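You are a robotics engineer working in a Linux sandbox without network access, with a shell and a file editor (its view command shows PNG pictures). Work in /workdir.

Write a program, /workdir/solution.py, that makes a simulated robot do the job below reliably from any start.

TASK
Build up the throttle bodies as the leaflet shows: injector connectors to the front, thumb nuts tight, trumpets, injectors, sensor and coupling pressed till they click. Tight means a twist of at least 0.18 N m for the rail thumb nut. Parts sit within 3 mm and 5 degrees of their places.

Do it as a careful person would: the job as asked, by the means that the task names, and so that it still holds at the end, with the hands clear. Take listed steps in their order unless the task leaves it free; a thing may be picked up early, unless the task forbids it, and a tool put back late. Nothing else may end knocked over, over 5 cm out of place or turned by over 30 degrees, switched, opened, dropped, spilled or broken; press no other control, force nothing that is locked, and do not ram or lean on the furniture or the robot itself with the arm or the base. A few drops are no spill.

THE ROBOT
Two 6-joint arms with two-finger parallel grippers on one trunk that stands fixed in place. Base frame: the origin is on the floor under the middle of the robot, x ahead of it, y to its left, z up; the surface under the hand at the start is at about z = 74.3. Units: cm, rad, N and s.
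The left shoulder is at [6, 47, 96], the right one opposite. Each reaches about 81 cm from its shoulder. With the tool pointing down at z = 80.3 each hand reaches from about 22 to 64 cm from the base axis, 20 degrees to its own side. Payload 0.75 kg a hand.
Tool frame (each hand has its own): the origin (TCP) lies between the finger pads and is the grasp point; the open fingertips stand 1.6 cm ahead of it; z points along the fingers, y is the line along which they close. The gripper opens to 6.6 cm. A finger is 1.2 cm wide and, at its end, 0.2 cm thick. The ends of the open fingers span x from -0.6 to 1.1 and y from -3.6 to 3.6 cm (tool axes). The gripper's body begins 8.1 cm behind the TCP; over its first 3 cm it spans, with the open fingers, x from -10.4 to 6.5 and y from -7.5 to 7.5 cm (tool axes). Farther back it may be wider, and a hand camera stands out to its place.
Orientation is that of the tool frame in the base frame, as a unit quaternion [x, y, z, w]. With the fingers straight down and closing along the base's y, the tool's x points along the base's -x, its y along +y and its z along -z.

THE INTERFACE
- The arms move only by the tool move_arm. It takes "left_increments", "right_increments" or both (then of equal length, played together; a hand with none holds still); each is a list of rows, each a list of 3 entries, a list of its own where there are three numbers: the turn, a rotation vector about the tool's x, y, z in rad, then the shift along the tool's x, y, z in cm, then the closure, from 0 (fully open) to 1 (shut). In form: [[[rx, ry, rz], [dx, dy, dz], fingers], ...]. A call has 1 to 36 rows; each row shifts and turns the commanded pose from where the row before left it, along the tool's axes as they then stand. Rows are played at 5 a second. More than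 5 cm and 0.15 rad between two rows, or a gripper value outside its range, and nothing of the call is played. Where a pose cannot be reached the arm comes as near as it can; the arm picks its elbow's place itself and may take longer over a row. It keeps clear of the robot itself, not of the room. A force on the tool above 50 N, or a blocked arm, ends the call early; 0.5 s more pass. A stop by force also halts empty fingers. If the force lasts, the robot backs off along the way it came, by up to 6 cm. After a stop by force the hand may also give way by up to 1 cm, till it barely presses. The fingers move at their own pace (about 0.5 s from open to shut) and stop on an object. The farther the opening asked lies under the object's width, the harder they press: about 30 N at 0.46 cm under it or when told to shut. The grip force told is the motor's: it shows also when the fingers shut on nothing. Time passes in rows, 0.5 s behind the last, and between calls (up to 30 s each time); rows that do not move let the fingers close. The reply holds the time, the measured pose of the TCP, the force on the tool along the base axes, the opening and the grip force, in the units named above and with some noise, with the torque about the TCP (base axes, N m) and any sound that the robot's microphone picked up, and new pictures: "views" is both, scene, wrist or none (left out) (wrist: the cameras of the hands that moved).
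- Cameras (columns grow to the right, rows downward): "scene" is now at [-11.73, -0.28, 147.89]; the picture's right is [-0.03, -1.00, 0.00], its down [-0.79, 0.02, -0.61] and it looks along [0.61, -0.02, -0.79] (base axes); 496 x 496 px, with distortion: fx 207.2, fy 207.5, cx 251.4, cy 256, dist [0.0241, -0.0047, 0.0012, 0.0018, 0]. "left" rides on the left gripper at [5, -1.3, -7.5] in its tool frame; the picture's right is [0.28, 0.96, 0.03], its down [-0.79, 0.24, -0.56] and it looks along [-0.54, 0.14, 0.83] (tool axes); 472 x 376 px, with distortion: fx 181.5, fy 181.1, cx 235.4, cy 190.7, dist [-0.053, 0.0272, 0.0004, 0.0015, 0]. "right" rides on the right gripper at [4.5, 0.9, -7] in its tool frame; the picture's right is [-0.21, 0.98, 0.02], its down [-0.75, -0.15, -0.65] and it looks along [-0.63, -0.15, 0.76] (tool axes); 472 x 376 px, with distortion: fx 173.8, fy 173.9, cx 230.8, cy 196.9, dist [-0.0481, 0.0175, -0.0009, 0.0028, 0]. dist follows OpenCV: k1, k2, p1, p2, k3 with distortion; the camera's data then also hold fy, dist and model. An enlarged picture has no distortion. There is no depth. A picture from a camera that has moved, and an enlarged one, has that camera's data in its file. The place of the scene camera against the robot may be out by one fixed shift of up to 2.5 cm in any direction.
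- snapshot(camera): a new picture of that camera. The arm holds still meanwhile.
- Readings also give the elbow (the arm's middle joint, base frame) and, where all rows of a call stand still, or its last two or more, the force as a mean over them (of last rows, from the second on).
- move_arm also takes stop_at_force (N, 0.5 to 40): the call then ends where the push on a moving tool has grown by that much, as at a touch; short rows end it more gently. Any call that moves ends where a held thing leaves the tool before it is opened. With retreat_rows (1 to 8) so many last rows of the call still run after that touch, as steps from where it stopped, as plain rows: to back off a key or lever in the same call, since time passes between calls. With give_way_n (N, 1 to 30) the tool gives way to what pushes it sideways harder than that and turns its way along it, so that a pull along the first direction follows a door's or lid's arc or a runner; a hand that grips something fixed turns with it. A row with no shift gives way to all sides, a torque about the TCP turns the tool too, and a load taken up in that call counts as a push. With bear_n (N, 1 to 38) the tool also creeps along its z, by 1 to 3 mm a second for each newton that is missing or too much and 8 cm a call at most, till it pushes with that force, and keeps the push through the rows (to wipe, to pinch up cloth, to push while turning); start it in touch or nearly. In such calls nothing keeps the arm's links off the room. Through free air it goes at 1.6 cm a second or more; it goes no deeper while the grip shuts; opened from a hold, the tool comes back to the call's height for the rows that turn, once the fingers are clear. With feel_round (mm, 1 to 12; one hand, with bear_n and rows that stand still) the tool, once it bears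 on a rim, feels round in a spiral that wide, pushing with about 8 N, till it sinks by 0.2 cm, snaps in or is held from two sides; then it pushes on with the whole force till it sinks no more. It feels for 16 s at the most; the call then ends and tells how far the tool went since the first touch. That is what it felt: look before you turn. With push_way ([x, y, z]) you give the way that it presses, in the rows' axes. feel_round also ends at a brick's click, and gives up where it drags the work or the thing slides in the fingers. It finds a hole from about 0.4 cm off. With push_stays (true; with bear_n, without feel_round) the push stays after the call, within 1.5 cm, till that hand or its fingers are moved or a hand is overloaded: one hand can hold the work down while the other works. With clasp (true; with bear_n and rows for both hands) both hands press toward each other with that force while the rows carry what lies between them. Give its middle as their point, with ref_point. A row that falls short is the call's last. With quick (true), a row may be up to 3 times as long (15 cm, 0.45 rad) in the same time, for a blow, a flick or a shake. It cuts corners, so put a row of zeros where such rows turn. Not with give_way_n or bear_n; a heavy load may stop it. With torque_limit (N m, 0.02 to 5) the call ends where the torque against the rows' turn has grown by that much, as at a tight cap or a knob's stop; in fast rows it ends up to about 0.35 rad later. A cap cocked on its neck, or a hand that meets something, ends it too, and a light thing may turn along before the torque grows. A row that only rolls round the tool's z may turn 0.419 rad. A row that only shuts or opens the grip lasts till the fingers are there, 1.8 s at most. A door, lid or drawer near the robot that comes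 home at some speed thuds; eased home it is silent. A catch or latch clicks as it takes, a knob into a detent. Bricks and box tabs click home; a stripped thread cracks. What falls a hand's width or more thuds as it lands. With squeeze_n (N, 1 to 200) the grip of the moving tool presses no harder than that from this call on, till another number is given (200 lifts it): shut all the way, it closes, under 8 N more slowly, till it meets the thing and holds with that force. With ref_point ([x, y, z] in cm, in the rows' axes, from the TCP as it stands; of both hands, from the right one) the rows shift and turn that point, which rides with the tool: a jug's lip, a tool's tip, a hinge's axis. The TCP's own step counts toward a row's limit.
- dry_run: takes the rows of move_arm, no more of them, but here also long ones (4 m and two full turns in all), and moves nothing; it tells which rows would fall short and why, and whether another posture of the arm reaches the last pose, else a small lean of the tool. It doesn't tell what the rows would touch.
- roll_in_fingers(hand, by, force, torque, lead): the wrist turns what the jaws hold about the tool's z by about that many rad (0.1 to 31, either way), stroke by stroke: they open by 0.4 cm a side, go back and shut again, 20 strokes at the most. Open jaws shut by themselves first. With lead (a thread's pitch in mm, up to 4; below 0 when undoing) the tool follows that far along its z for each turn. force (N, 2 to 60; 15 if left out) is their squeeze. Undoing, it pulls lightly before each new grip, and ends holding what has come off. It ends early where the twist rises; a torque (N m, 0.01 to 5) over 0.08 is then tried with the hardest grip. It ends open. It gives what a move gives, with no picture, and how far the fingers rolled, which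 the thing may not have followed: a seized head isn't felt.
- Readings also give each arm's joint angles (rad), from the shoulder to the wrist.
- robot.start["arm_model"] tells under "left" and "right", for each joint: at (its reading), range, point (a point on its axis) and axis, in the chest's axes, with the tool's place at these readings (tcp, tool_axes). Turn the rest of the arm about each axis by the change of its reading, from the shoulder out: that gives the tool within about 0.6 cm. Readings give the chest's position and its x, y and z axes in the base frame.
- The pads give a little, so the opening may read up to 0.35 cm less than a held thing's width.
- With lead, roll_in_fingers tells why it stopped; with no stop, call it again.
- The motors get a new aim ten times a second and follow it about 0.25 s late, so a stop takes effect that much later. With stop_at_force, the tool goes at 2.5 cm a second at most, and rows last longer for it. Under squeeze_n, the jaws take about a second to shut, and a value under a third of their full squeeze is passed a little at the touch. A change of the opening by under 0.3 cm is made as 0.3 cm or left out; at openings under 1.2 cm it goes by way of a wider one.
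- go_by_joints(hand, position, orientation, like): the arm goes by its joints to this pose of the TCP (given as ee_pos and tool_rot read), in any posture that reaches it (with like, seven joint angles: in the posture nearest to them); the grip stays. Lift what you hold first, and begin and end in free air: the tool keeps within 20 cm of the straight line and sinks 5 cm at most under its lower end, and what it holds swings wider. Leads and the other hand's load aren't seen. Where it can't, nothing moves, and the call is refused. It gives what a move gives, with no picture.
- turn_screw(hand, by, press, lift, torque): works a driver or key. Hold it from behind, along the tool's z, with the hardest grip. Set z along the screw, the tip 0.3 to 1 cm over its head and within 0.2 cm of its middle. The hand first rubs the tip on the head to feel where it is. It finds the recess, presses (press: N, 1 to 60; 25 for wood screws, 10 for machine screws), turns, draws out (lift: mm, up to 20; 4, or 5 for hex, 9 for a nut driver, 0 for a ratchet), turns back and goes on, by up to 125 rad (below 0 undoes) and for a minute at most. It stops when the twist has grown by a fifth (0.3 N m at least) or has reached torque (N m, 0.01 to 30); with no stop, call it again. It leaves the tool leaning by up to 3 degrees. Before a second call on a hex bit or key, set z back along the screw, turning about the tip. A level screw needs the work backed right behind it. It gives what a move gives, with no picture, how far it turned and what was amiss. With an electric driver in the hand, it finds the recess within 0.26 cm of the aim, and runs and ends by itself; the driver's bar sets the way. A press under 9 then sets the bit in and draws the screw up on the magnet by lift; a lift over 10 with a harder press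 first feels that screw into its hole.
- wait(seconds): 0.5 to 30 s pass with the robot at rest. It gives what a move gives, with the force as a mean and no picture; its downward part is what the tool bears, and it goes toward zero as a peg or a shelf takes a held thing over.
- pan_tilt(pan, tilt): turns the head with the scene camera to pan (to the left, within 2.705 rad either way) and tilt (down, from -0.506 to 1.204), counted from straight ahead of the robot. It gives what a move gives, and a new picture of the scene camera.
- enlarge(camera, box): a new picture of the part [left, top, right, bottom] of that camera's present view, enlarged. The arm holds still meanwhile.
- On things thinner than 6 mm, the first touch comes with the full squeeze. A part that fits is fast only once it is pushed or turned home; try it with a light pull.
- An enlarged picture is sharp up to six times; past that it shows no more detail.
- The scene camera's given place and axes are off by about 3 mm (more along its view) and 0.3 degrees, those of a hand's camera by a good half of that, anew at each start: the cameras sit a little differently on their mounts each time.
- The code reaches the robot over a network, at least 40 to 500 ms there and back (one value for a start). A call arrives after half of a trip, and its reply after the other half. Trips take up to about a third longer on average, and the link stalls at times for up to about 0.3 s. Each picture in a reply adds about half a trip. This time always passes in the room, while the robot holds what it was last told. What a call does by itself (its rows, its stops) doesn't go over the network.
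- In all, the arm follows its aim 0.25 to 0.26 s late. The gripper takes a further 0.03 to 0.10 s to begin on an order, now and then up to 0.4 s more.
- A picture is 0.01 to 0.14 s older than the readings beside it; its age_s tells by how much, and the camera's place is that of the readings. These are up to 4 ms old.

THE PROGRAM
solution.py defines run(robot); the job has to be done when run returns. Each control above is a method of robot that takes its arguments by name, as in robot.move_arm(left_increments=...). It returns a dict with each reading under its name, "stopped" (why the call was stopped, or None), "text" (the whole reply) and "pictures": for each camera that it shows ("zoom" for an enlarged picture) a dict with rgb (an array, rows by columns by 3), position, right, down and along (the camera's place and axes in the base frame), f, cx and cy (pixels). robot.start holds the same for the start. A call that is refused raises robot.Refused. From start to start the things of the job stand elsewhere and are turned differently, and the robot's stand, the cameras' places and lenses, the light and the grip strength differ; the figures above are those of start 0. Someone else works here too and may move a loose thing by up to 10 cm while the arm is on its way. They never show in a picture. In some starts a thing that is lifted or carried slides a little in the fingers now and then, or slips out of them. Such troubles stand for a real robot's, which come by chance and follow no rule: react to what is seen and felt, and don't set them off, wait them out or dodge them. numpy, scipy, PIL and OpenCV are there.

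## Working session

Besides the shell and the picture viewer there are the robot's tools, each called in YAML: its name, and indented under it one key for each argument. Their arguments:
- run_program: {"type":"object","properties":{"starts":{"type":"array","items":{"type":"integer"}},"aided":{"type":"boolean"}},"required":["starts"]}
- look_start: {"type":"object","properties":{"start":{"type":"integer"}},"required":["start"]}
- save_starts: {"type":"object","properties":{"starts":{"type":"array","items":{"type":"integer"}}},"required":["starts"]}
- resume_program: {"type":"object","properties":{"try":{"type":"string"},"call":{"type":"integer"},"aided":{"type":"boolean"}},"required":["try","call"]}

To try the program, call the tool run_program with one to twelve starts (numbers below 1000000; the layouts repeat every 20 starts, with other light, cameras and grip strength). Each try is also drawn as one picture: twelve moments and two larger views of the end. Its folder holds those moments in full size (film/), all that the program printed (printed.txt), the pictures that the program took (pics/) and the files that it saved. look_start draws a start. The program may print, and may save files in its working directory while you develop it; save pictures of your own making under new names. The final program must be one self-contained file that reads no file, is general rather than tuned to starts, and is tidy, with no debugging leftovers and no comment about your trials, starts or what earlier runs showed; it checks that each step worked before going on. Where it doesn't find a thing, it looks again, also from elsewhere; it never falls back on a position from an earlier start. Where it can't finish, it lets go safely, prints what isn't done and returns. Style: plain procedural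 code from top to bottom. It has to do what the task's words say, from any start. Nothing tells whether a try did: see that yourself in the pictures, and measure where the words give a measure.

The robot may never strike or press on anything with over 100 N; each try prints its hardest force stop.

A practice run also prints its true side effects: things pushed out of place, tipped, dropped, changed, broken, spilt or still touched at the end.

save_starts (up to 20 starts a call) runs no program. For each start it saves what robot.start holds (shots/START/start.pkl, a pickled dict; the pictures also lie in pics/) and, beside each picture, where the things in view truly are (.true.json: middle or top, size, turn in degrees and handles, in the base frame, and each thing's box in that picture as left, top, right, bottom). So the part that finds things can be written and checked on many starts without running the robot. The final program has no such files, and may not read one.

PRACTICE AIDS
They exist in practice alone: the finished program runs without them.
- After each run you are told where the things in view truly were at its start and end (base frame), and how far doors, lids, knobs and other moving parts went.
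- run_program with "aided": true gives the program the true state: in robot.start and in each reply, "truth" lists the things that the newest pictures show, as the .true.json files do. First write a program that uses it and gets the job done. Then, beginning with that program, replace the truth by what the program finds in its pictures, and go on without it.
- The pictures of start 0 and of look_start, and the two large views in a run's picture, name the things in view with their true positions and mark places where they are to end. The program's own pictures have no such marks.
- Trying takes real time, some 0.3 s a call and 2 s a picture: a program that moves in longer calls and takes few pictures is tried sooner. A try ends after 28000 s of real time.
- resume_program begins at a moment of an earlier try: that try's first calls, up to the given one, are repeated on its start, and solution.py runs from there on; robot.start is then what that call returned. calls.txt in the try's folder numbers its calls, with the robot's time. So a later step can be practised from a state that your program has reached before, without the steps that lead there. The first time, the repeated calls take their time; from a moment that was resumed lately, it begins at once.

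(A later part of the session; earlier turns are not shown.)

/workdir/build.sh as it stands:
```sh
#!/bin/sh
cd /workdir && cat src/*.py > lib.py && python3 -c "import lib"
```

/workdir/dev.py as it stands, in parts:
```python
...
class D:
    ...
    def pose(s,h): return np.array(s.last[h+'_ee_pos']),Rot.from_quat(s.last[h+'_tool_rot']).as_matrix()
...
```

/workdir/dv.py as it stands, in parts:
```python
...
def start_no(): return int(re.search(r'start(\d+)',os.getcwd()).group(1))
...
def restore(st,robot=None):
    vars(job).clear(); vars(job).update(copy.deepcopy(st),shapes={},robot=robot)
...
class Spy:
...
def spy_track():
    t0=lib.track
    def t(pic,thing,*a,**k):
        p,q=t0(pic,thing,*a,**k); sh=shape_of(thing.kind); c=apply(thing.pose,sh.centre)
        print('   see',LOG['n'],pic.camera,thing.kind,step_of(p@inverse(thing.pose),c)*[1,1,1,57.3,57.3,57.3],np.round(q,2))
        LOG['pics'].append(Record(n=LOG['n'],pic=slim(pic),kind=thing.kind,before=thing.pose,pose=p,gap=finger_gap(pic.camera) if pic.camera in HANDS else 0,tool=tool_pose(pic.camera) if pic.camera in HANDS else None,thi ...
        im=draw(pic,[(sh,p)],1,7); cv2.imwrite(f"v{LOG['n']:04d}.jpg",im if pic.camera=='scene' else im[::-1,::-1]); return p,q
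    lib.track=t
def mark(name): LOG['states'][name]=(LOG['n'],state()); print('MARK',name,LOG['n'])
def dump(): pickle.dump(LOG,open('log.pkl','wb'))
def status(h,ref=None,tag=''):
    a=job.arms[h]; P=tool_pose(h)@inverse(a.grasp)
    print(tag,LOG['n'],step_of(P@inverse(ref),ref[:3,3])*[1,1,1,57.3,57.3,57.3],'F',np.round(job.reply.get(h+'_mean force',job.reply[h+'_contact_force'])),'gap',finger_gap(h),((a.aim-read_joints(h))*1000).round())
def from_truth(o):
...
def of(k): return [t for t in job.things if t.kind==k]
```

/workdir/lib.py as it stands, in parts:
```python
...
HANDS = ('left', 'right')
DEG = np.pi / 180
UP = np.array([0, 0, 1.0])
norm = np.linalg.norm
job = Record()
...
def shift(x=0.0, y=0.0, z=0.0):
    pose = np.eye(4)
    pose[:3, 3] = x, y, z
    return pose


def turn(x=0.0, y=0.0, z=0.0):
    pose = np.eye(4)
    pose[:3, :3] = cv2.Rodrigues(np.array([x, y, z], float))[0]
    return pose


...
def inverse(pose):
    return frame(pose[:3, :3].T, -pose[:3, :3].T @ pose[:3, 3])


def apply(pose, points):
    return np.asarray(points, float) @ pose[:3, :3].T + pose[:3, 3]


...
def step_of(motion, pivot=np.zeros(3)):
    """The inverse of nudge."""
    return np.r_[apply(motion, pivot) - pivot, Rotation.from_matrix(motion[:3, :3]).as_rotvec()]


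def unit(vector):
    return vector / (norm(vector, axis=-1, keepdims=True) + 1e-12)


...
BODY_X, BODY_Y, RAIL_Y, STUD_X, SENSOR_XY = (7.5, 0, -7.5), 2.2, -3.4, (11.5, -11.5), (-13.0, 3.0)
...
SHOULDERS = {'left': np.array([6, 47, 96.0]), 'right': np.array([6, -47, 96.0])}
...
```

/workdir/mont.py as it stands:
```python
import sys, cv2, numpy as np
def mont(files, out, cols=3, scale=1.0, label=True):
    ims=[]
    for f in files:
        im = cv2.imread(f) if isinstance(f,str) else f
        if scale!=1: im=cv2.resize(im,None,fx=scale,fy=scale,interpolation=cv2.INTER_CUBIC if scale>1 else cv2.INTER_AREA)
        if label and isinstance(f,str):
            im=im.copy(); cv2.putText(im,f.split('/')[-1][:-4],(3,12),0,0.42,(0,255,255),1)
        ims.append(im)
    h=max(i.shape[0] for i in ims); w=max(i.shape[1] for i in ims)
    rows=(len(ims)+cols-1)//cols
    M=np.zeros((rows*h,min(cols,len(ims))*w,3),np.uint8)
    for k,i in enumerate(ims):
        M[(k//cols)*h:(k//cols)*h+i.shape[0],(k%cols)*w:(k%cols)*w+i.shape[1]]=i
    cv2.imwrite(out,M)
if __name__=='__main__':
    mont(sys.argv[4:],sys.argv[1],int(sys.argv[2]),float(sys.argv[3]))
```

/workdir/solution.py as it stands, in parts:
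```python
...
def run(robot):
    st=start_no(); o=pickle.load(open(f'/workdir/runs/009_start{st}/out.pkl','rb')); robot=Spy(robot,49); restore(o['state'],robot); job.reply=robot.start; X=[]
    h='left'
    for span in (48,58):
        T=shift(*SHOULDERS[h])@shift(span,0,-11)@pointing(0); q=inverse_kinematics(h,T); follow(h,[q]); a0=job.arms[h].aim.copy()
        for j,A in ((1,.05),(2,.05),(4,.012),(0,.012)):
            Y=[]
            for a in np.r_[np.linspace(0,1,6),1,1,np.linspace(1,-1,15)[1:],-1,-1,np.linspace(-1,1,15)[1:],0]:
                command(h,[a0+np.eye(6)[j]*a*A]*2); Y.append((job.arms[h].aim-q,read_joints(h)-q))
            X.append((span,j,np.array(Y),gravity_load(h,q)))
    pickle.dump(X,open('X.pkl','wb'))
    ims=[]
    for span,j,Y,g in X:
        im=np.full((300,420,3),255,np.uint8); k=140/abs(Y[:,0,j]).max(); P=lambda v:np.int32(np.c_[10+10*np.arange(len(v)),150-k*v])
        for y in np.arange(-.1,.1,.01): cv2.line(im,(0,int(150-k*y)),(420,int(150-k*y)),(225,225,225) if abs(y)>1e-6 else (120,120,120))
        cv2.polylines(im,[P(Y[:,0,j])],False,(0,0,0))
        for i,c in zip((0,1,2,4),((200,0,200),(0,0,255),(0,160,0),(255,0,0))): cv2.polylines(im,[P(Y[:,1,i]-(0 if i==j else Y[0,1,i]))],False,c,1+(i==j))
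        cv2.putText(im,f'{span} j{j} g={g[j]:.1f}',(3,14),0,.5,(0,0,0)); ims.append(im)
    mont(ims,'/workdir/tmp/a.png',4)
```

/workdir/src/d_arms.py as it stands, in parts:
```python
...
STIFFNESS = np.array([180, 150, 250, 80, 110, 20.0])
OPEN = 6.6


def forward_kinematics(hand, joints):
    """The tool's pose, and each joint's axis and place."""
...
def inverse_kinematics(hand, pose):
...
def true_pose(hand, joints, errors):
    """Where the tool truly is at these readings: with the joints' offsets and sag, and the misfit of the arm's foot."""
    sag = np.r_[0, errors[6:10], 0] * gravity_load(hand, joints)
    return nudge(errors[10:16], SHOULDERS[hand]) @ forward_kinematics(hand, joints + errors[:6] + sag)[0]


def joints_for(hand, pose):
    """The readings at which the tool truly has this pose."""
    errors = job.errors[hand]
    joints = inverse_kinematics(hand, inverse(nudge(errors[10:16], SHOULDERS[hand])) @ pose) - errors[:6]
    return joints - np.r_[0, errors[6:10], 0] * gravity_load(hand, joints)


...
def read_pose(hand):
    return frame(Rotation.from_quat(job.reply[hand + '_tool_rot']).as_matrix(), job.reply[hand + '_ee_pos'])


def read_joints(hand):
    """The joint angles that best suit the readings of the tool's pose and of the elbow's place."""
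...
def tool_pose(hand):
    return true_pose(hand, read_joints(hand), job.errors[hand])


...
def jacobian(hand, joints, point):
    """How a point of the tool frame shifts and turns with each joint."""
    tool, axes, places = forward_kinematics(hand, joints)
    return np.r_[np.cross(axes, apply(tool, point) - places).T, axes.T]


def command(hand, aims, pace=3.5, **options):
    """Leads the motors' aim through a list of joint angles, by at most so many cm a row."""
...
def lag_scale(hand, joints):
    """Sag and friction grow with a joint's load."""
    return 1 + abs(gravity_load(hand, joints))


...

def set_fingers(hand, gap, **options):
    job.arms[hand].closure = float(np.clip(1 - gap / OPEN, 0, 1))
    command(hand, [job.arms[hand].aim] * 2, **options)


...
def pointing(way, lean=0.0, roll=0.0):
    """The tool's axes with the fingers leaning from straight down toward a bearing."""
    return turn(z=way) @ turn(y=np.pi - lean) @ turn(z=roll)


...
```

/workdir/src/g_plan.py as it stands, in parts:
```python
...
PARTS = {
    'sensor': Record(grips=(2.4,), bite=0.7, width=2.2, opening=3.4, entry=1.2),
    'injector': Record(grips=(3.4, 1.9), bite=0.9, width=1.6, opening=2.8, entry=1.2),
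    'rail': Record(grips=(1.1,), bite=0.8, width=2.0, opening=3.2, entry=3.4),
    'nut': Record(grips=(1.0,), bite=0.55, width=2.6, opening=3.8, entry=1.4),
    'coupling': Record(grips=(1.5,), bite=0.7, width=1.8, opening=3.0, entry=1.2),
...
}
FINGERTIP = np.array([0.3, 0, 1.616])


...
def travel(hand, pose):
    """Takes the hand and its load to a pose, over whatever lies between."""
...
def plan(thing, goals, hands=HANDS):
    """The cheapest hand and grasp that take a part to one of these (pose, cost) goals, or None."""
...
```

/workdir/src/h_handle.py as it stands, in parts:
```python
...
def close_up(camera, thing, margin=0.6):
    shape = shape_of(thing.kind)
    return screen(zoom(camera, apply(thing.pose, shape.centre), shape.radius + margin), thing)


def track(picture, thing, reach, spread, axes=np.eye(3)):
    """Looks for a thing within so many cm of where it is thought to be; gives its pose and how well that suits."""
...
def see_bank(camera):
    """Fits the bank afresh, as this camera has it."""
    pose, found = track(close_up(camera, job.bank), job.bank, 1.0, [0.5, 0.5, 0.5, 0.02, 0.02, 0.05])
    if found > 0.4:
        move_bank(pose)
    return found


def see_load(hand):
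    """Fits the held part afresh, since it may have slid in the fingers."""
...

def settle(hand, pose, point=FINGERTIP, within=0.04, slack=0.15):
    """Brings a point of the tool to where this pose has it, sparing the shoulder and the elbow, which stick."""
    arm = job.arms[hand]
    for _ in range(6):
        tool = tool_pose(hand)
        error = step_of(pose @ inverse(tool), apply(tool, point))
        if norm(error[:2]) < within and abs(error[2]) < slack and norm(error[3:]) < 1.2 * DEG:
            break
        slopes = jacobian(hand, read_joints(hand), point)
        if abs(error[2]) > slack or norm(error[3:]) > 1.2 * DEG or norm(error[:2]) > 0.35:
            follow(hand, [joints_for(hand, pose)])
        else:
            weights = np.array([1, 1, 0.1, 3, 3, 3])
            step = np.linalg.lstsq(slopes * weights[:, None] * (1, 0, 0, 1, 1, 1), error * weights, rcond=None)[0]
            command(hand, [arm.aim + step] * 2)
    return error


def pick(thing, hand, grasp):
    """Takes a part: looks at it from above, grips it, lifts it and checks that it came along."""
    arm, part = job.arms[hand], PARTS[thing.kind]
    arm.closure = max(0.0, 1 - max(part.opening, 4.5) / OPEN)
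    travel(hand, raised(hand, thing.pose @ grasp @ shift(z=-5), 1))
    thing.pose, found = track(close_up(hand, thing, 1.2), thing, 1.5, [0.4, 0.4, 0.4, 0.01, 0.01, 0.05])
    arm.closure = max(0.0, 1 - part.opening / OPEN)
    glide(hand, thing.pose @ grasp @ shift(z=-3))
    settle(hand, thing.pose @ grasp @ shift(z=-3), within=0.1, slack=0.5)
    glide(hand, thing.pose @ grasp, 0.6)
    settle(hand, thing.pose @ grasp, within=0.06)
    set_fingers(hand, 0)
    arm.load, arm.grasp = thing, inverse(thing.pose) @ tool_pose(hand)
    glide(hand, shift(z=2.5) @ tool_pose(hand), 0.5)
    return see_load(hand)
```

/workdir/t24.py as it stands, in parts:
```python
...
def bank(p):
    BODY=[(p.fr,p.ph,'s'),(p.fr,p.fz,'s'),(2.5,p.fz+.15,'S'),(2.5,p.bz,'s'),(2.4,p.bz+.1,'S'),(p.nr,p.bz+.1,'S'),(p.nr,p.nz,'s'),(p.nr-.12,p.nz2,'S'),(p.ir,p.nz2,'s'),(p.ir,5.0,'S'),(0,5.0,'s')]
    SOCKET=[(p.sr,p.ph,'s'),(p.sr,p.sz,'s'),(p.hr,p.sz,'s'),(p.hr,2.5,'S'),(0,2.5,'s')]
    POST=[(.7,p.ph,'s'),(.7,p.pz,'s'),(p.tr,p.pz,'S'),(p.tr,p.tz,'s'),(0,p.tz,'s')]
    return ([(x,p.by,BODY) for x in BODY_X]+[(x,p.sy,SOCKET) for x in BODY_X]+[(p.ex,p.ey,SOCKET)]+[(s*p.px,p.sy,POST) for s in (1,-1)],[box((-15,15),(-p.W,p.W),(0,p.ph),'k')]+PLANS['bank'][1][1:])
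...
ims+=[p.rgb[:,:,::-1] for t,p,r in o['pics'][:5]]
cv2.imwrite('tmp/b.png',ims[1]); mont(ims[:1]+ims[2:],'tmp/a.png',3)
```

View /workdir/tmp/a.png

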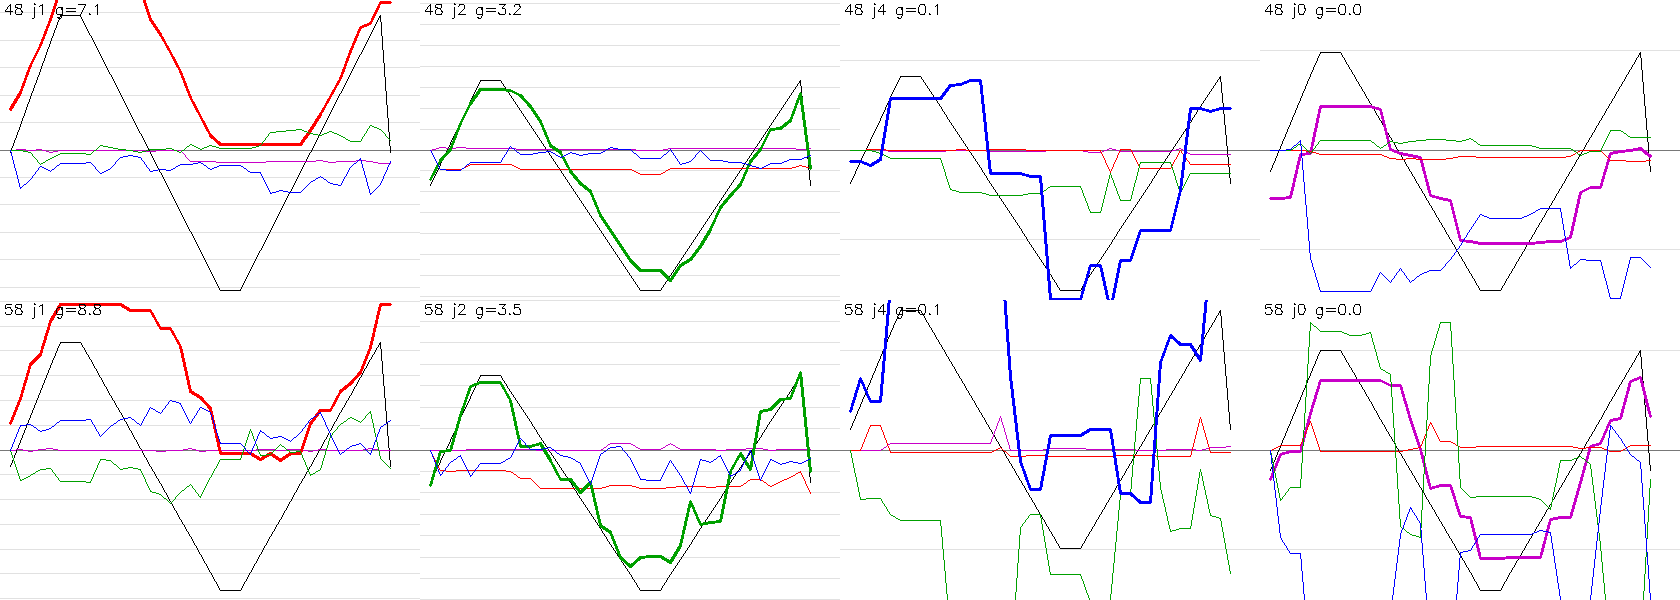

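```bash
cd /workdir && cat > t26.py <<'E'
from dv import *
X=pickle.load(open('runs/013_start18/X.pkl','rb')); h='left'
np.set_printoptions(precision=1)
for span,j,Y,g in (X[3],X[2],X[7]):
    T=shift(*SHOULDERS[h])@shift(span,0,-11)@pointing(0); q=inverse_kinematics(h,T); J=jacobian(h,q,np.zeros(3))*np.c_[[10,10,10,1e3,1e3,1e3]]
    print(span,j); last=None
    for i,(a,m) in enumerate(Y):
        if last is None or abs(J@(m-last))[:3].max()>.25: print(i,'cmd',(J@a)[[0,1,2,4]],'got',(J@m)[[0,1,2,3,4]],'q',m*1e3); last=m
E
python3 t26.py
```

```text
48 0
0 cmd [  6.4  -1.7   5.  -21.5] got [ -1.9  -2.6 -17.6  -1.3  36.3] q [ -4.9  43.1 -11.5  -1.5   4.7  -2.2]
2 cmd [  6.4   0.6   5.  -21.5] got [ -1.9  -2.3 -17.6  -0.2  36.3] q [ -4.8  43.1 -11.5  -0.3   4.7  -2.6]
3 cmd [  6.4   1.7   5.  -21.5] got [ -2.2  -0.6 -17.7  -1.9  37.8] q [ -0.4  43.1 -10.9  -2.1   5.7   2.5]
4 cmd [  6.4   2.9   5.  -21.5] got [  0.5  -0.3 -17.4  -0.8  24.9] q [ -0.3  43.  -11.9  -0.9  -6.2  -1.9]
5 cmd [  6.4   4.    5.  -21.5] got [  0.7   1.4 -17.6  -3.4  22.5] q [  4.4  42.7 -10.6  -3.8  -9.6   0.1]
11 cmd [  6.4   0.7   5.  -21.5] got [  0.6   0.9 -17.4  -5.3  23.6] q [  4.1  42.7 -11.4  -5.8  -7.6   0.8]
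12 cmd [  6.4  -0.1   5.  -21.5] got [  0.6   0.4 -17.4   1.7  23. ] q [  0.   42.3 -10.7   1.9  -8.6  -6.8]
13 cmd [  6.4  -0.9   5.  -21.5] got [  0.4  -0.3 -17.3  -0.8  24.1] q [ -0.3  42.2 -10.9  -0.9  -7.3  -3.9]
14 cmd [  6.4  -1.7   5.  -21.5] got [  0.6  -0.8 -17.4  -2.7  23. ] q [ -0.5  42.3 -10.6  -3.   -8.6  -1.2]
15 cmd [  6.4  -2.6   5.  -21.5] got [  0.4  -1.3 -17.4  -4.5  23.8] q [ -0.8  42.2 -10.5  -5.   -7.8   1.5]
16 cmd [  6.4  -3.4   5.  -21.5] got [  0.3  -2.  -17.4   0.9  24.3] q [ -4.6  42.2 -10.5   1.   -7.5  -5.1]
17 cmd [  6.4  -4.2   5.  -21.5] got [  0.3  -2.6 -17.4  -1.3  24.2] q [ -4.9  42.2 -10.5  -1.4  -7.5  -2.2]
18 cmd [  6.4  -5.    5.  -21.5] got [  0.1  -3.1 -17.4  -3.1  25.3] q [ -5.1  42.2 -10.6  -3.5  -6.3   0.4]
19 cmd [  6.4  -5.9   5.  -21.5] got [ -0.2  -4.8 -17.5  -2.2  26.9] q [ -9.1  42.5 -10.6  -2.5  -4.9  -2. ]
20 cmd [  6.4  -6.7   5.  -21.5] got [ -0.5  -5.2 -17.6  -3.7  28.7] q [ -9.3  42.4 -10.4  -4.1  -3.4  -1.4]
21 cmd [  6.4  -7.5   5.  -21.5] got [ -0.6  -5.5 -17.4  -4.8  29.5] q [ -9.4  42.4 -11.1  -5.3  -1.8   1. ]
28 cmd [  6.4  -3.4   5.  -21.5] got [ -0.6  -5.  -17.3  -2.9  29.8] q [ -9.2  42.4 -11.4  -3.3  -1.2   2.3]
30 cmd [  6.4  -1.7   5.  -21.5] got [  0.5  -4.2 -17.3   0.   23.9] q [ -8.8  42.5 -11.4   0.   -7.2  -2.8]
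31 cmd [  6.4  -0.9   5.  -21.5] got [  0.5  -2.9 -17.4  -4.   24.7] q [ -4.3  43.1 -12.1  -4.4  -6.3   3.7]
32 cmd [  6.4  -0.1   5.  -21.5] got [  0.4  -1.7 -17.5   0.4  24.9] q [ -3.8  43.1 -11.7   0.5  -6.5  -2. ]
34 cmd [  6.4   1.6   5.  -21.5] got [  0.6  -0.3 -17.6  -0.8  22.2] q [ -0.3  42.1  -9.6  -0.9 -10.3   0.1]
35 cmd [  6.4   2.4   5.  -21.5] got [  0.6  -0.  -17.6   0.3  22.2] q [ -0.2  42.1  -9.6   0.3 -10.3  -2.3]
36 cmd [  6.4   3.2   5.  -21.5] got [  0.    0.3 -17.3   1.4  25.5] q [ -0.   41.9 -10.3   1.5  -6.2  -2.7]
37 cmd [  6.4   4.    5.  -21.5] got [  0.    0.6 -17.3   2.8  25.5] q [  0.2  41.9 -10.3   3.2  -6.2  -5.2]
38 cmd [  6.4  -1.7   5.  -21.5] got [  0.2  -1.1 -17.4  -3.8  24.6] q [ -0.7  42.1 -10.2  -4.2  -7.2  -0.8]
48 4
0 cmd [  6.4  -1.7   5.  -21.5] got [ -1.7  -2.2 -19.1  -0.7  34.6] q [-4.4 44.8 -8.9 -0.7 -1.3 -2. ]
4 cmd [  4.5  -1.7   5.  -11.9] got [ -2.8  -2.5 -18.8  -1.8  40.7] q [-4.5 44.8 -9.9 -2.   5.8 -1.6]
10 cmd [  5.   -1.7   5.  -14.6] got [ -1.9  -2.4 -17.9  -1.4  38.6] q [ -4.5  44.8 -13.3  -1.6   7.2  -1.7]
14 cmd [  6.4  -1.7   5.  -21.5] got [  0.2  -2.6 -17.7  -2.1  28.2] q [ -4.5  44.8 -14.   -2.3  -2.6  -1.5]
20 cmd [  8.5  -1.7   5.  -31.7] got [  2.8  -2.4 -18.   -1.3  14.9] q [ -4.5  44.8 -13.   -1.5 -16.8  -1.8]
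24 cmd [  8.5  -1.7   5.  -31.7] got [  3.   -2.7 -17.2  -2.4  15.9] q [ -4.6  44.7 -15.9  -2.7 -12.9  -1.4]
27 cmd [  7.4  -1.7   5.  -26.6] got [  2.4  -2.6 -17.6  -2.1  17.9] q [ -4.5  44.9 -14.6  -2.3 -12.4  -1.5]
29 cmd [  6.8  -1.7   5.  -23.2] got [  0.5  -2.6 -17.7  -2.1  23.4] q [ -4.5  42.7 -10.3  -2.3  -9.   -1.5]
34 cmd [  5.   -1.7   5.  -14.6] got [ -1.9  -2.6 -17.6  -1.3  36.3] q [ -4.9  43.1 -11.5  -1.5   4.7  -2.2]
58 0
0 cmd [  3.8  -0.7   8.3 -19.8] got [ -3.3  -1.8 -15.3  -0.4  37.3] q [ -3.   38.1 -23.   -0.4  22.2   1.1]
1 cmd [  3.8   0.7   8.3 -19.8] got [ -0.5  -0.9 -14.   -3.1  23.8] q [ -0.5  38.6 -28.1  -3.1  13.3   1.8]
2 cmd [  3.8   2.1   8.3 -19.8] got [ -0.5  -0.1 -14.4  -0.1  23.6] q [ -0.2  38.6 -26.8  -0.1  11.8   1.8]
4 cmd [  3.8   4.8   8.3 -19.8] got [ -1.7   2.1 -20.7  -0.2  28.5] q [  3.7  41.  -10.2  -0.2  -2.2   3.7]
5 cmd [  3.8   6.2   8.3 -19.8] got [ -1.7   4.4 -18.7   1.7  27. ] q [  7.   38.  -11.1   1.7   0.2   0.8]
11 cmd [  3.8   2.3   8.3 -19.8] got [ -1.7   4.3 -17.6   1.3  27.7] q [  6.9  38.  -14.8   1.3   4.5   0.8]
12 cmd [  3.8   1.3   8.3 -19.8] got [ -1.6   2.9 -17.4  -4.   27.4] q [  6.5  38.  -15.5  -4.    4.9   2.9]
13 cmd [  3.8   0.3   8.3 -19.8] got [  0.1   2.8 -12.9  -4.4  21. ] q [  6.4  38.  -30.7  -4.5  13.7   2.8]
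14 cmd [  3.8  -0.7   8.3 -19.8] got [ -0.3   1.1 -12.8  -3.2  23.2] q [  3.   38.2 -31.5  -3.2  16.4   3.3]
15 cmd [  3.8  -1.7   8.3 -19.8] got [  0.1  -0.1 -12.8  -0.9  21.4] q [  0.1  38.4 -31.8  -0.9  14.8   2.2]
16 cmd [  3.8  -2.7   8.3 -19.8] got [ -1.3  -1.8 -19.7   2.3  27.1] q [ -3.8  40.9 -13.6   2.3  -0.2  -0. ]
17 cmd [  3.8  -3.7   8.3 -19.8] got [ -1.3  -2.7 -19.6  -3.1  25.4] q [ -3.6  39.  -10.2  -3.1  -3.4   2.8]
19 cmd [  3.8  -5.7   8.3 -19.8] got [ -0.4  -4.3 -14.3  -2.2  23.5] q [ -6.7  38.4 -26.8  -2.2  11.8   1.6]
20 cmd [  3.8  -6.7   8.3 -19.8] got [ -0.2  -4.7 -14.   -3.7  22.7] q [ -6.8  38.4 -27.8  -3.7  12.1   1.6]
21 cmd [  3.8  -7.7   8.3 -19.8] got [ -0.6  -6.  -14.1   1.7  24.5] q [-10.8  38.5 -27.6   1.7  13.7  -1. ]
28 cmd [  3.8  -2.7   8.3 -19.8] got [ -0.3  -4.4 -13.7  -1.8  23.4] q [ -7.   38.5 -29.   -1.8  13.9   7.2]
29 cmd [  3.8  -1.7   8.3 -19.8] got [ -0.   -3.7 -15.2   0.8  21.1] q [ -6.7  38.5 -24.    0.8   6.6   3.2]
31 cmd [  3.8   0.3   8.3 -19.8] got [  0.1  -2.6 -15.2  -3.4  20. ] q [ -3.3  38.3 -23.6  -3.4   5.3   5.1]
32 cmd [  3.8   1.3   8.3 -19.8] got [ -0.   -1.  -15.   -6.2  21.2] q [  0.3  38.4 -24.4  -6.2   7.2   6.9]
33 cmd [  3.8   2.3   8.3 -19.8] got [  0.   -0.2 -12.6  -2.8  22.1] q [  0.6  38.4 -32.5  -2.8  16.2   6.9]
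34 cmd [  3.8   3.3   8.3 -19.8] got [ 1.4  0.8 -8.3 -4.4 16.8] q [  2.9  38.  -45.8  -4.4  24.6   7.3]
35 cmd [  3.8   4.2   8.3 -19.8] got [ 1.6  1.6 -8.4 -1.3 15.8] q [  3.2  38.  -45.5  -1.3  23.4   5.3]
36 cmd [  3.8   5.2   8.3 -19.8] got [ 1.4  2.7 -9.3 -6.8 16.6] q [  6.9  38.6 -43.7  -6.8  21.7   7.5]
37 cmd [  3.8   6.2   8.3 -19.8] got [ 1.5  3.8 -9.4 -2.2 16.1] q [  7.3  38.6 -43.4  -2.2  20.9   5.5]
38 cmd [  3.8  -0.7   8.3 -19.8] got [  0.4   1.2 -14.7  -3.6  19.1] q [  3.3  38.6 -25.9  -3.6   6.4   5.7]
```

```bash
cd /workdir && python3 - <<'E'
s=open('solution.py').read()
s=s.replace("for span in (48,58):","for span,mode in ((56,'roll'),(56,'joints'),(56,'hold')):").replace("((1,.05),(2,.05),(4,.012),(0,.012))","((1,.04),(4,.012),(0,.012))")
s=s.replace("command(h,[a0+np.eye(6)[j]*a*A]*2);","""aim=a0+np.eye(6)[j]*a*A
                if mode=='roll': command(h,[aim+np.eye(6)[5]*.04,aim,aim])
                elif mode=='hold': command(h,[aim]*8)
                else:
                    P=forward_kinematics(h,aim)[0]; job.arms[h].aim=aim; job.reply=robot.go_by_joints(hand=h,position=P[:3,3].tolist(),like=job.reply[h+'_joint angles'],orientation=Rotation.from_matrix(P[:3,:3]).as_quat().tolist())
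               """).replace("X.append((span,","X.append((mode,").replace("a.png',4)","a.png',3)")
open('solution.py','w').write(s)
E
rm tmp/a.png
```

```text
(no output)
```

resume_program:
  try: "009_start18"
  call: 49

```text
start 18: the program ran to its end; ended at 671 s after 354 calls; force stops 0; side effects: none; picture: runs/014_start18/film.png
truly, at the start (base frame, cm): trumpet seal ring middle [36.2, -4.8, 73.6]; trumpet seal ring middle [31.4, -38.0, 73.6]; trumpet seal ring middle [68.7, -22.9, 73.6]; fuel rail middle [32.9, 37.2, 74.8], turned -180.0 degrees; short intake trumpet middle [59.7, -36.3, 75.2], turned 104.0 degrees; green injector middle [54.9, 27.4, 76.5], turned -84.0 degrees; long intake trumpet middle [56.3, -51.1, 76.3], turned 95.0 degrees; green injector middle [55.4, 22.6, 76.5], turned -84.0 degrees; short intake trumpet middle [54.6, -28.5, 75.2], turned -63.0 degrees; green injector middle [55.9, 17.8, 76.5], turned -84.0 degrees; air pressure sensor middle [55.0, 32.2, 75.9], turned -84.0 degrees; fuel coupling middle [40.7, 29.9, 74.1], turned 44.0 degrees; rail thumb nut middle [34.6, 15.2, 74.0], turned 48.0 degrees; rail thumb nut middle [44.6, 13.6, 74.0], turned 116.0 degrees; throttle body bank middle [52.6, -5.7, 78.4], turned -61.0 degrees
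truly, at the end (base frame, cm): trumpet seal ring middle [36.2, -4.8, 73.6]; trumpet seal ring middle [31.4, -38.0, 73.6]; trumpet seal ring middle [68.7, -22.9, 73.6]; fuel rail middle [32.9, 37.2, 74.8], turned -180.0 degrees; short intake trumpet middle [59.7, -36.3, 75.2], turned 104.0 degrees; green injector middle [54.9, 27.4, 76.5], turned -84.0 degrees; long intake trumpet middle [56.3, -51.1, 76.3], turned 95.0 degrees; green injector middle [55.4, 22.6, 76.5], turned -84.0 degrees; short intake trumpet middle [54.6, -28.5, 75.2], turned -63.0 degrees; green injector middle [55.9, 17.8, 76.5], turned -84.0 degrees; air pressure sensor middle [55.0, 32.2, 75.9], turned -84.0 degrees; fuel coupling middle [40.7, 29.9, 74.1], turned 44.0 degrees; rail thumb nut middle [34.6, 15.2, 74.0], turned 48.0 degrees; rail thumb nut middle [44.6, 13.6, 74.0], turned 116.0 degrees
```

View /workdir/tmp/a.png

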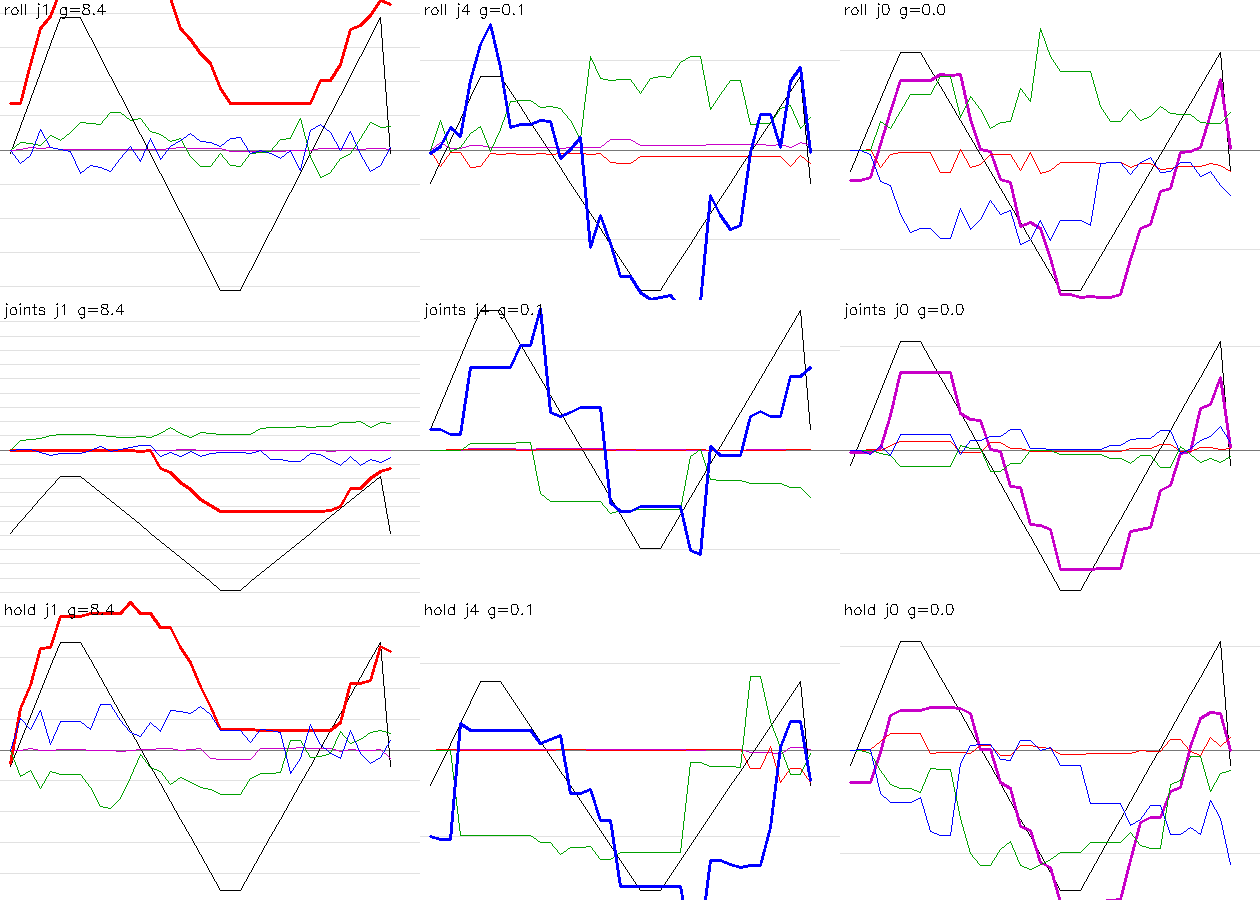

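```bash
cd /workdir && cat > solution.py <<'E'
import sys; sys.path.insert(0,'/workdir')
from dv import *
def run(robot):
    st=start_no(); o=pickle.load(open(f'/workdir/runs/009_start{st}/out.pkl','rb')); robot=Spy(robot,49); restore(o['state'],robot); job.reply=robot.start; X=[]
    h='left'; arm=job.arms[h]; E=np.eye(6); rng=np.random.default_rng(0); D=rng.normal(size=(12,6))*[.002,0,0,.005,.006,0]
    for name,det in (('none',[]),('roll',[E[5]*.06]),('sh',[-E[1]*.015]),('sh2',[-E[1]*.02,-E[1]*.01]),('both',[E[5]*.06-E[1]*.015]),('roll3',[E[5]*.05,-E[5]*.05,E[5]*.05]),('tiny',[E[5]*.002,-E[5]*.002,E[5]*.002])):
        T=shift(*SHOULDERS[h])@shift(56,0,-11)@pointing(0); q=inverse_kinematics(h,T); command(h,[q-E[1]*.1]*2); command(h,[q-E[2]*.008]*2); a0=arm.aim.copy(); J=jacobian(h,q,np.zeros(3))[:3]*10
        Y=[]
        for d in D:
            command(h,[a0+d+x for x in det]+[a0+d]*2); Y.append(read_pose(h)[:3,3]*10-J@d)
        Z=[]
        for k in range(7):
            d=(E[1]-E[4])*.006*k; command(h,[a0+d+x for x in det]+[a0+d]*2); Z.append(read_pose(h)[:3,3]*10-J@d)
        print(name,'corr',np.std(Y,0),'descent',np.std(Z,0),'step',np.std(D@J.T,0))
E
```

```text
(no output)
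```

resume_program:
  try: "009_start18"
  call: 49

```text
start 18: the program ran to its end; ended at 323 s after 147 calls; force stops 0; side effects: none; picture: runs/015_start18/film.png
truly, at the start (base frame, cm): trumpet seal ring middle [36.2, -4.8, 73.6]; trumpet seal ring middle [31.4, -38.0, 73.6]; trumpet seal ring middle [68.7, -22.9, 73.6]; fuel rail middle [32.9, 37.2, 74.8], turned -180.0 degrees; short intake trumpet middle [59.7, -36.3, 75.2], turned 104.0 degrees; green injector middle [54.9, 27.4, 76.5], turned -84.0 degrees; long intake trumpet middle [56.3, -51.1, 76.3], turned 95.0 degrees; green injector middle [55.4, 22.6, 76.5], turned -84.0 degrees; short intake trumpet middle [54.6, -28.5, 75.2], turned -63.0 degrees; green injector middle [55.9, 17.8, 76.5], turned -84.0 degrees; air pressure sensor middle [55.0, 32.2, 75.9], turned -84.0 degrees; fuel coupling middle [40.7, 29.9, 74.1], turned 44.0 degrees; rail thumb nut middle [34.6, 15.2, 74.0], turned 48.0 degrees; rail thumb nut middle [44.6, 13.6, 74.0], turned 116.0 degrees; throttle body bank middle [52.6, -5.7, 78.4], turned -61.0 degrees
truly, at the end (base frame, cm): trumpet seal ring middle [36.2, -4.8, 73.6]; trumpet seal ring middle [31.4, -38.0, 73.6]; trumpet seal ring middle [68.7, -22.9, 73.6]; fuel rail middle [32.9, 37.2, 74.8], turned -180.0 degrees; short intake trumpet middle [59.7, -36.3, 75.2], turned 104.0 degrees; green injector middle [54.9, 27.4, 76.5], turned -84.0 degrees; long intake trumpet middle [56.3, -51.1, 76.3], turned 95.0 degrees; green injector middle [55.4, 22.6, 76.5], turned -84.0 degrees; short intake trumpet middle [54.6, -28.5, 75.2], turned -63.0 degrees; green injector middle [55.9, 17.8, 76.5], turned -84.0 degrees;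 air pressure sensor middle [55.0, 32.2, 75.9], turned -84.0 degrees; fuel coupling middle [40.7, 29.9, 74.1], turned 44.0 degrees; rail thumb nut middle [34.6, 15.2, 74.0], turned 48.0 degrees; rail thumb nut middle [44.6, 13.6, 74.0], turned 116.0 degrees
none corr [0.4  0.87 1.14] descent [0.61 0.05 1.09] step [0.85 1.26 0.  ]
roll corr [0.56 1.15 0.63] descent [0.94 0.09 1.16] step [0.85 1.26 0.  ]
sh corr [0.65 1.05 1.13] descent [0.89 0.34 2.13] step [0.85 1.26 0.  ]
sh2 corr [0.73 1.09 1.38] descent [0.75 0.1  1.61] step [0.85 1.26 0.  ]
both corr [0.54 1.16 1.47] descent [0.73 0.36 2.98] step [0.85 1.26 0.  ]
roll3 corr [0.65 1.06 1.3 ] descent [0.53 0.12 2.17] step [0.85 1.26 0.  ]
tiny corr [0.36 1.09 0.56] descent [0.51 0.13 1.17] step [0.85 1.26 0.  ]
```

```bash
cd /workdir && python3 - <<'E'
s=open('src/h_handle.py').read()
a=s.index('def settle('); 
s=s[:a]+'''def pick(thing, hand, grasp):
    """Takes a part: looks at it from above, grips it, lifts it and checks that it came along."""
    arm, part = job.arms[hand], PARTS[thing.kind]
    arm.closure = max(0.0, 1 - max(part.opening, 4.5) / OPEN)
    back = unit(UP - (thing.pose @ grasp)[:3, 2])
    travel(hand, backed_off(hand, thing.pose @ grasp, 5 * back))
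    thing.pose, found = track(close_up(hand, thing, 1.2), thing, 1.5, [0.4, 0.4, 0.4, 0.01, 0.01, 0.05])
    arm.closure = max(0.0, 1 - part.opening / OPEN)
    settle(hand, shift(*3 * back) @ thing.pose @ grasp, within=0.2, slack=0.6)
    settle(hand, shift(*0.9 * back) @ thing.pose @ grasp, within=0.1, slack=0.3)
    settle(hand, thing.pose @ grasp, within=0.07)
    set_fingers(hand, 0)
    arm.load, arm.grasp = thing, inverse(thing.pose) @ tool_pose(hand)
    creep(hand, shift(z=2.5) @ tool_pose(hand))
    return see_load(hand)


'''
open('src/h_handle.py','w').write(s)
s=open('src/d_arms.py').read()
s=s.replace('def set_fingers(','''def fine_step(hand, joints, point, error):
    """The joint step that moves a point of the tool by an error while the elbow, which sticks, stays as it is."""
    weights = np.array([1, 1, 1, 2, 2, 2])
    slopes = jacobian(hand, joints, point) * weights[:, None] * (1, 1, 0, 1, 1, 1)
    return np.linalg.lstsq(slopes, error * weights, rcond=None)[0]


def backed_off(hand, pose, offset):
    """The pose at this offset from which fine steps lead to the given one."""
    joints = joints_for(hand, pose)
    return true_pose(hand, joints + fine_step(hand, joints, FINGERTIP, np.r_[offset, 0, 0, 0]), job.errors[hand])


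def pose_error(hand, pose, point):
    tool = tool_pose(hand)
    return step_of(pose @ inverse(tool), apply(tool, point))


def creep(hand, pose, point=FINGERTIP, **options):
    """One fine step toward a pose. The shoulder's play is taken up where it turns round; a small rise is left out."""
    arm, joints, error = job.arms[hand], read_joints(hand), pose_error(hand, pose, point)
    error[2] *= not 0 < error[2] < 0.25
    step, start = fine_step(hand, joints, point, error), arm.aim.copy()
    way = int(step[1] > 0)
    if abs(step[1]) > 0.001 and way != arm.ways[1]:
        start[1] = joints[1] + (0.9 * arm.lags[way, 1] + 0.1 * arm.lags[1 - way, 1]) * lag_scale(hand, joints)[1]
        arm.ways[1] = way
    count = int(norm(error[:3]) / 0.7) + 1
    command(hand, [start + step * min(k / count, 1) for k in range(count + 2)], **options)


def settle(hand, pose, point=FINGERTIP, within=0.05, slack=0.12):
    """Creeps until a point of the tool is within so many cm of its place sideways, and no higher than the slack."""
    for _ in range(8):
        error = pose_error(hand, pose, point)
        if norm(error[:2]) < within and -slack < error[2] < slack + 0.25:
            break
        creep(hand, pose, point)


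def set_fingers(''').replace("OPEN = 6.6\n","OPEN, FINGERTIP = 6.6, np.array([0.3, 0, 1.616])\n")
open('src/d_arms.py','w').write(s)
s=open('src/g_plan.py').read().replace("FINGERTIP = np.array([0.3, 0, 1.616])\n","")
open('src/g_plan.py','w').write(s)
E
./build.sh; cat > solution.py <<'E'
import sys; sys.path.insert(0,'/workdir')
from dv import *
def put(th,seat,spins,Fs=(5,10,15,20,25,30),hands=HANDS):
    seat=shift(*np.array(seat)*job.scale); e=PARTS[th.kind].entry
    p=plan(th,[(job.bank.pose@seat@turn(z=a*DEG),0) for a in spins],hands); h=p.hand; arm=job.arms[h]; print(th.kind,h,p.cost,np.degrees(np.arccos(-p.grasp[2,2])))
    seat=inverse(job.bank.pose)@p.goal
    P0=th.pose; lib.pick(th,h,p.grasp); status(h,P0,'lifted')
    travel(h,backed_off(h,job.bank.pose@seat@arm.grasp,(e+2)*UP)); lib.see_load(h); lib.see_bank(h); mark(th.kind)
    G=job.bank.pose@seat; tip=inverse(arm.grasp)[:3,3]; settle(h,shift(z=e+.5)@G@arm.grasp,tip,slack=.2); status(h,G,'settle')
    for i in range(12):
        z=(inverse(G)@tool_pose(h)@inverse(arm.grasp))[2,3]
        creep(h,shift(z=z-.4)@G@arm.grasp,tip); status(h,G,'down')
        if job.reply[h+'_contact_force'][2]>12: break
    a0=arm.aim; J=jacobian(h,read_joints(h),tip)[:3]/100
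    for F in Fs if z<e-.4 else ():
        command(h,[a0+J.T@[0,0,-F]/STIFFNESS]*4); status(h,G,f'push{F}')
        if 'click' in job.reply['text'] or job.reply[h+'_contact_force'][2]>38: break
    command(h,[a0]*2); lib.see_load(h); set_fingers(h,PARTS[th.kind].opening); arm.load=None; th.seat=seat; th.pose=G
    creep(h,shift(z=4)@tool_pose(h)); lib.see_bank(h); lib.track(close_up(h,th),th,1,[.3,.3,.5,.05,.05,.1])
def run(robot):
    st=start_no(); o=pickle.load(open(f'/workdir/runs/009_start{st}/out.pkl','rb')); robot=Spy(robot,49); restore(o['state'],robot); job.reply=robot.start; from_truth(o); spy_track()
    for h in HANDS: job.arms[h].lags=np.array([[-2, -5.2, -3.4, -2, -1, -2], [2, -0.5, 0, 2, 1, 2]])/1000
    try:
        put(of('sensor')[0],(*SENSOR_XY,2.6),range(0,360,15))
        put(of('injector')[0],(-7.5,RAIL_Y,2.6),[0,-30,-60])
        mark('end')
    finally: dump()
E
```

```text
(no output)
```

resume_program:
  try: "009_start18"
  call: 49

```text
start 18: the program crashed; ended at 155 s after 33 calls; force stops 1, the hardest at 57 N; side effects: tb sensor is still touched; picture: runs/016_start18/film.png
truly, at the start (base frame, cm): trumpet seal ring middle [36.2, -4.8, 73.6]; trumpet seal ring middle [31.4, -38.0, 73.6]; trumpet seal ring middle [68.7, -22.9, 73.6]; fuel rail middle [32.9, 37.2, 74.8], turned -180.0 degrees; short intake trumpet middle [59.7, -36.3, 75.2], turned 104.0 degrees; green injector middle [54.9, 27.4, 76.5], turned -84.0 degrees; long intake trumpet middle [56.3, -51.1, 76.3], turned 95.0 degrees; green injector middle [55.4, 22.6, 76.5], turned -84.0 degrees; short intake trumpet middle [54.6, -28.5, 75.2], turned -63.0 degrees; green injector middle [55.9, 17.8, 76.5], turned -84.0 degrees; air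 pressure sensor middle [55.0, 32.2, 75.9], turned -84.0 degrees; fuel coupling middle [40.7, 29.9, 74.1], turned 44.0 degrees; rail thumb nut middle [34.6, 15.2, 74.0], turned 48.0 degrees; rail thumb nut middle [44.6, 13.6, 74.0], turned 116.0 degrees; throttle body bank middle [52.6, -5.7, 78.4], turned -61.0 degrees
truly, at the end (base frame, cm): trumpet seal ring middle [36.2, -4.8, 73.6]; trumpet seal ring middle [31.4, -38.0, 73.6]; trumpet seal ring middle [68.7, -22.9, 73.6]; fuel rail middle [32.9, 37.2, 74.8], turned -180.0 degrees; short intake trumpet middle [59.7, -36.3, 75.2], turned 104.0 degrees; green injector middle [54.9, 27.4, 76.5], turned -84.0 degrees; long intake trumpet middle [56.3, -51.1, 76.3], turned 95.0 degrees; green injector middle [55.4, 22.6, 76.5], turned -84.0 degrees; short intake trumpet middle [54.6, -28.5, 75.2], turned -63.0 degrees; green injector middle [55.9, 17.8, 76.5], turned -84.0 degrees; air pressure sensor middle [48.9, 7.3, 77.8], turned 135.0 degrees; fuel coupling middle [40.7, 29.9, 74.1], turned 44.0 degrees; rail thumb nut middle [34.6, 15.2, 74.0], turned 48.0 degrees; rail thumb nut middle [44.6, 13.6, 74.0], turned 116.0 degrees; throttle body bank middle [52.6, -5.7, 78.4], turned -61.0 degrees; throttle body leaflet middle [85.1, -8.5, 85.5], turned -87.0 degrees
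 0.05 -0.05  0.55  0.2 ] 0.65
MARK sensor 68
settle 71 [ 0.    0.02  1.32 -0.31 -0.64  0.06] F [ 10. -10.  -4.] gap 2.05 [  3. -63.   5.  -5.  -2.   3.]
down 72 [ 0.01  0.07  0.94 -0.56 -0.13  0.13] F [-11.  11.   3.] gap 2.05 [ -0. -13.   8.  -0.  -6.   1.]
down 73 [ 0.    0.07  0.58 -0.58 -0.    0.14] F [-8.  8.  2.] gap 2.05 [ -4. -12.   8.   7. -10.  -2.]
down 74 [ 0.07  0.04  0.23 -0.27 -0.43  0.11] F [1. 0. 3.] gap 2.05 [ -5. -12.  10.   6. -11.   0.]
down 75 [ 0.1  -0.    0.02 -0.43 -0.47  0.04] F [ 8. -7. 11.] gap 2.05 [-6. -8.  8.  5. -9.  0.]
down 76 [ 0.08  0.01  0.01 -0.17 -0.64 -0.19] F [-1.  1. 13.] gap 2.05 [ -4.  -2.   9.  -1. -13.  -0.]
push5 77 [ 0.08 -0.02 -0.01 -0.22 -0.66 -0.19] F [ 2.  0. 17.] gap 2.05 [ -4.  18.  14.  -1. -11.  -0.]
   # 78 move_arm {'heard': 'snap'} 
push10 78 [ 0.07  0.   -0.13 -0.22 -0.69 -0.17] F [ 8. -6. 26.] gap 2.05 [-4. 38. 16. -2. -6. -0.]
push15 79 [ 0.05  0.02 -0.14 -0.08 -0.52 -0.03] F [-8.  9. 28.] gap 2.05 [ -4.  54.  29.  -3. -12.   2.]
push20 80 [ 0.1  -0.03 -0.43 -0.22 -0.72 -0.09] F [ 9. -8. 37.] gap 2.05 [-4. 70. 31. -4. -1.  2.]
push25 81 [ 0.09 -0.01 -0.55 -0.2  -0.76 -0.15] F [-5.  6. 38.] gap 2.05 [-4. 90. 33. -6.  4.  1.]
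   # 82 move_arm {'heard': 'pop', 'stops so far': '1, the hardest at 57 N', 'stopped in row 3 (left hand)': 'the force on the tool passed its limit at 57 N (the readings are from after the stop); the commanded pose is now the measured one'} stopped in row 3 (left hand): the force on the tool passed its limit at 57 N (the readings are from after the stop); the commanded pose is now the measured one
Traceback (most recent call last):
  File "solution.py", line 24, in run
    put(of('sensor')[0],(*SENSOR_XY,2.6),range(0,360,15))
    ~~~^^^^^^^^^^^^^^^^^^^^^^^^^^^^^^^^^^^^^^^^^^^^^^^^^^
  File "solution.py", line 16, in put
    command(h,[a0+J.T@[0,0,-F]/STIFFNESS]*4); status(h,G,f'push{F}')
    ~~~~~~~^^^^^^^^^^^^^^^^^^^^^^^^^^^^^^^^^
  File "/workdir/lib.py", line 502, in command
    raise Trouble(f"the {hand} arm was stopped: {job.reply['stopped'] or 'out of reach'}")
lib.Trouble: the left arm was stopped: stopped in row 3 (left hand): the force on the tool passed its limit at 57 N (the readings are from after the stop); the commanded pose is now the measured one
```

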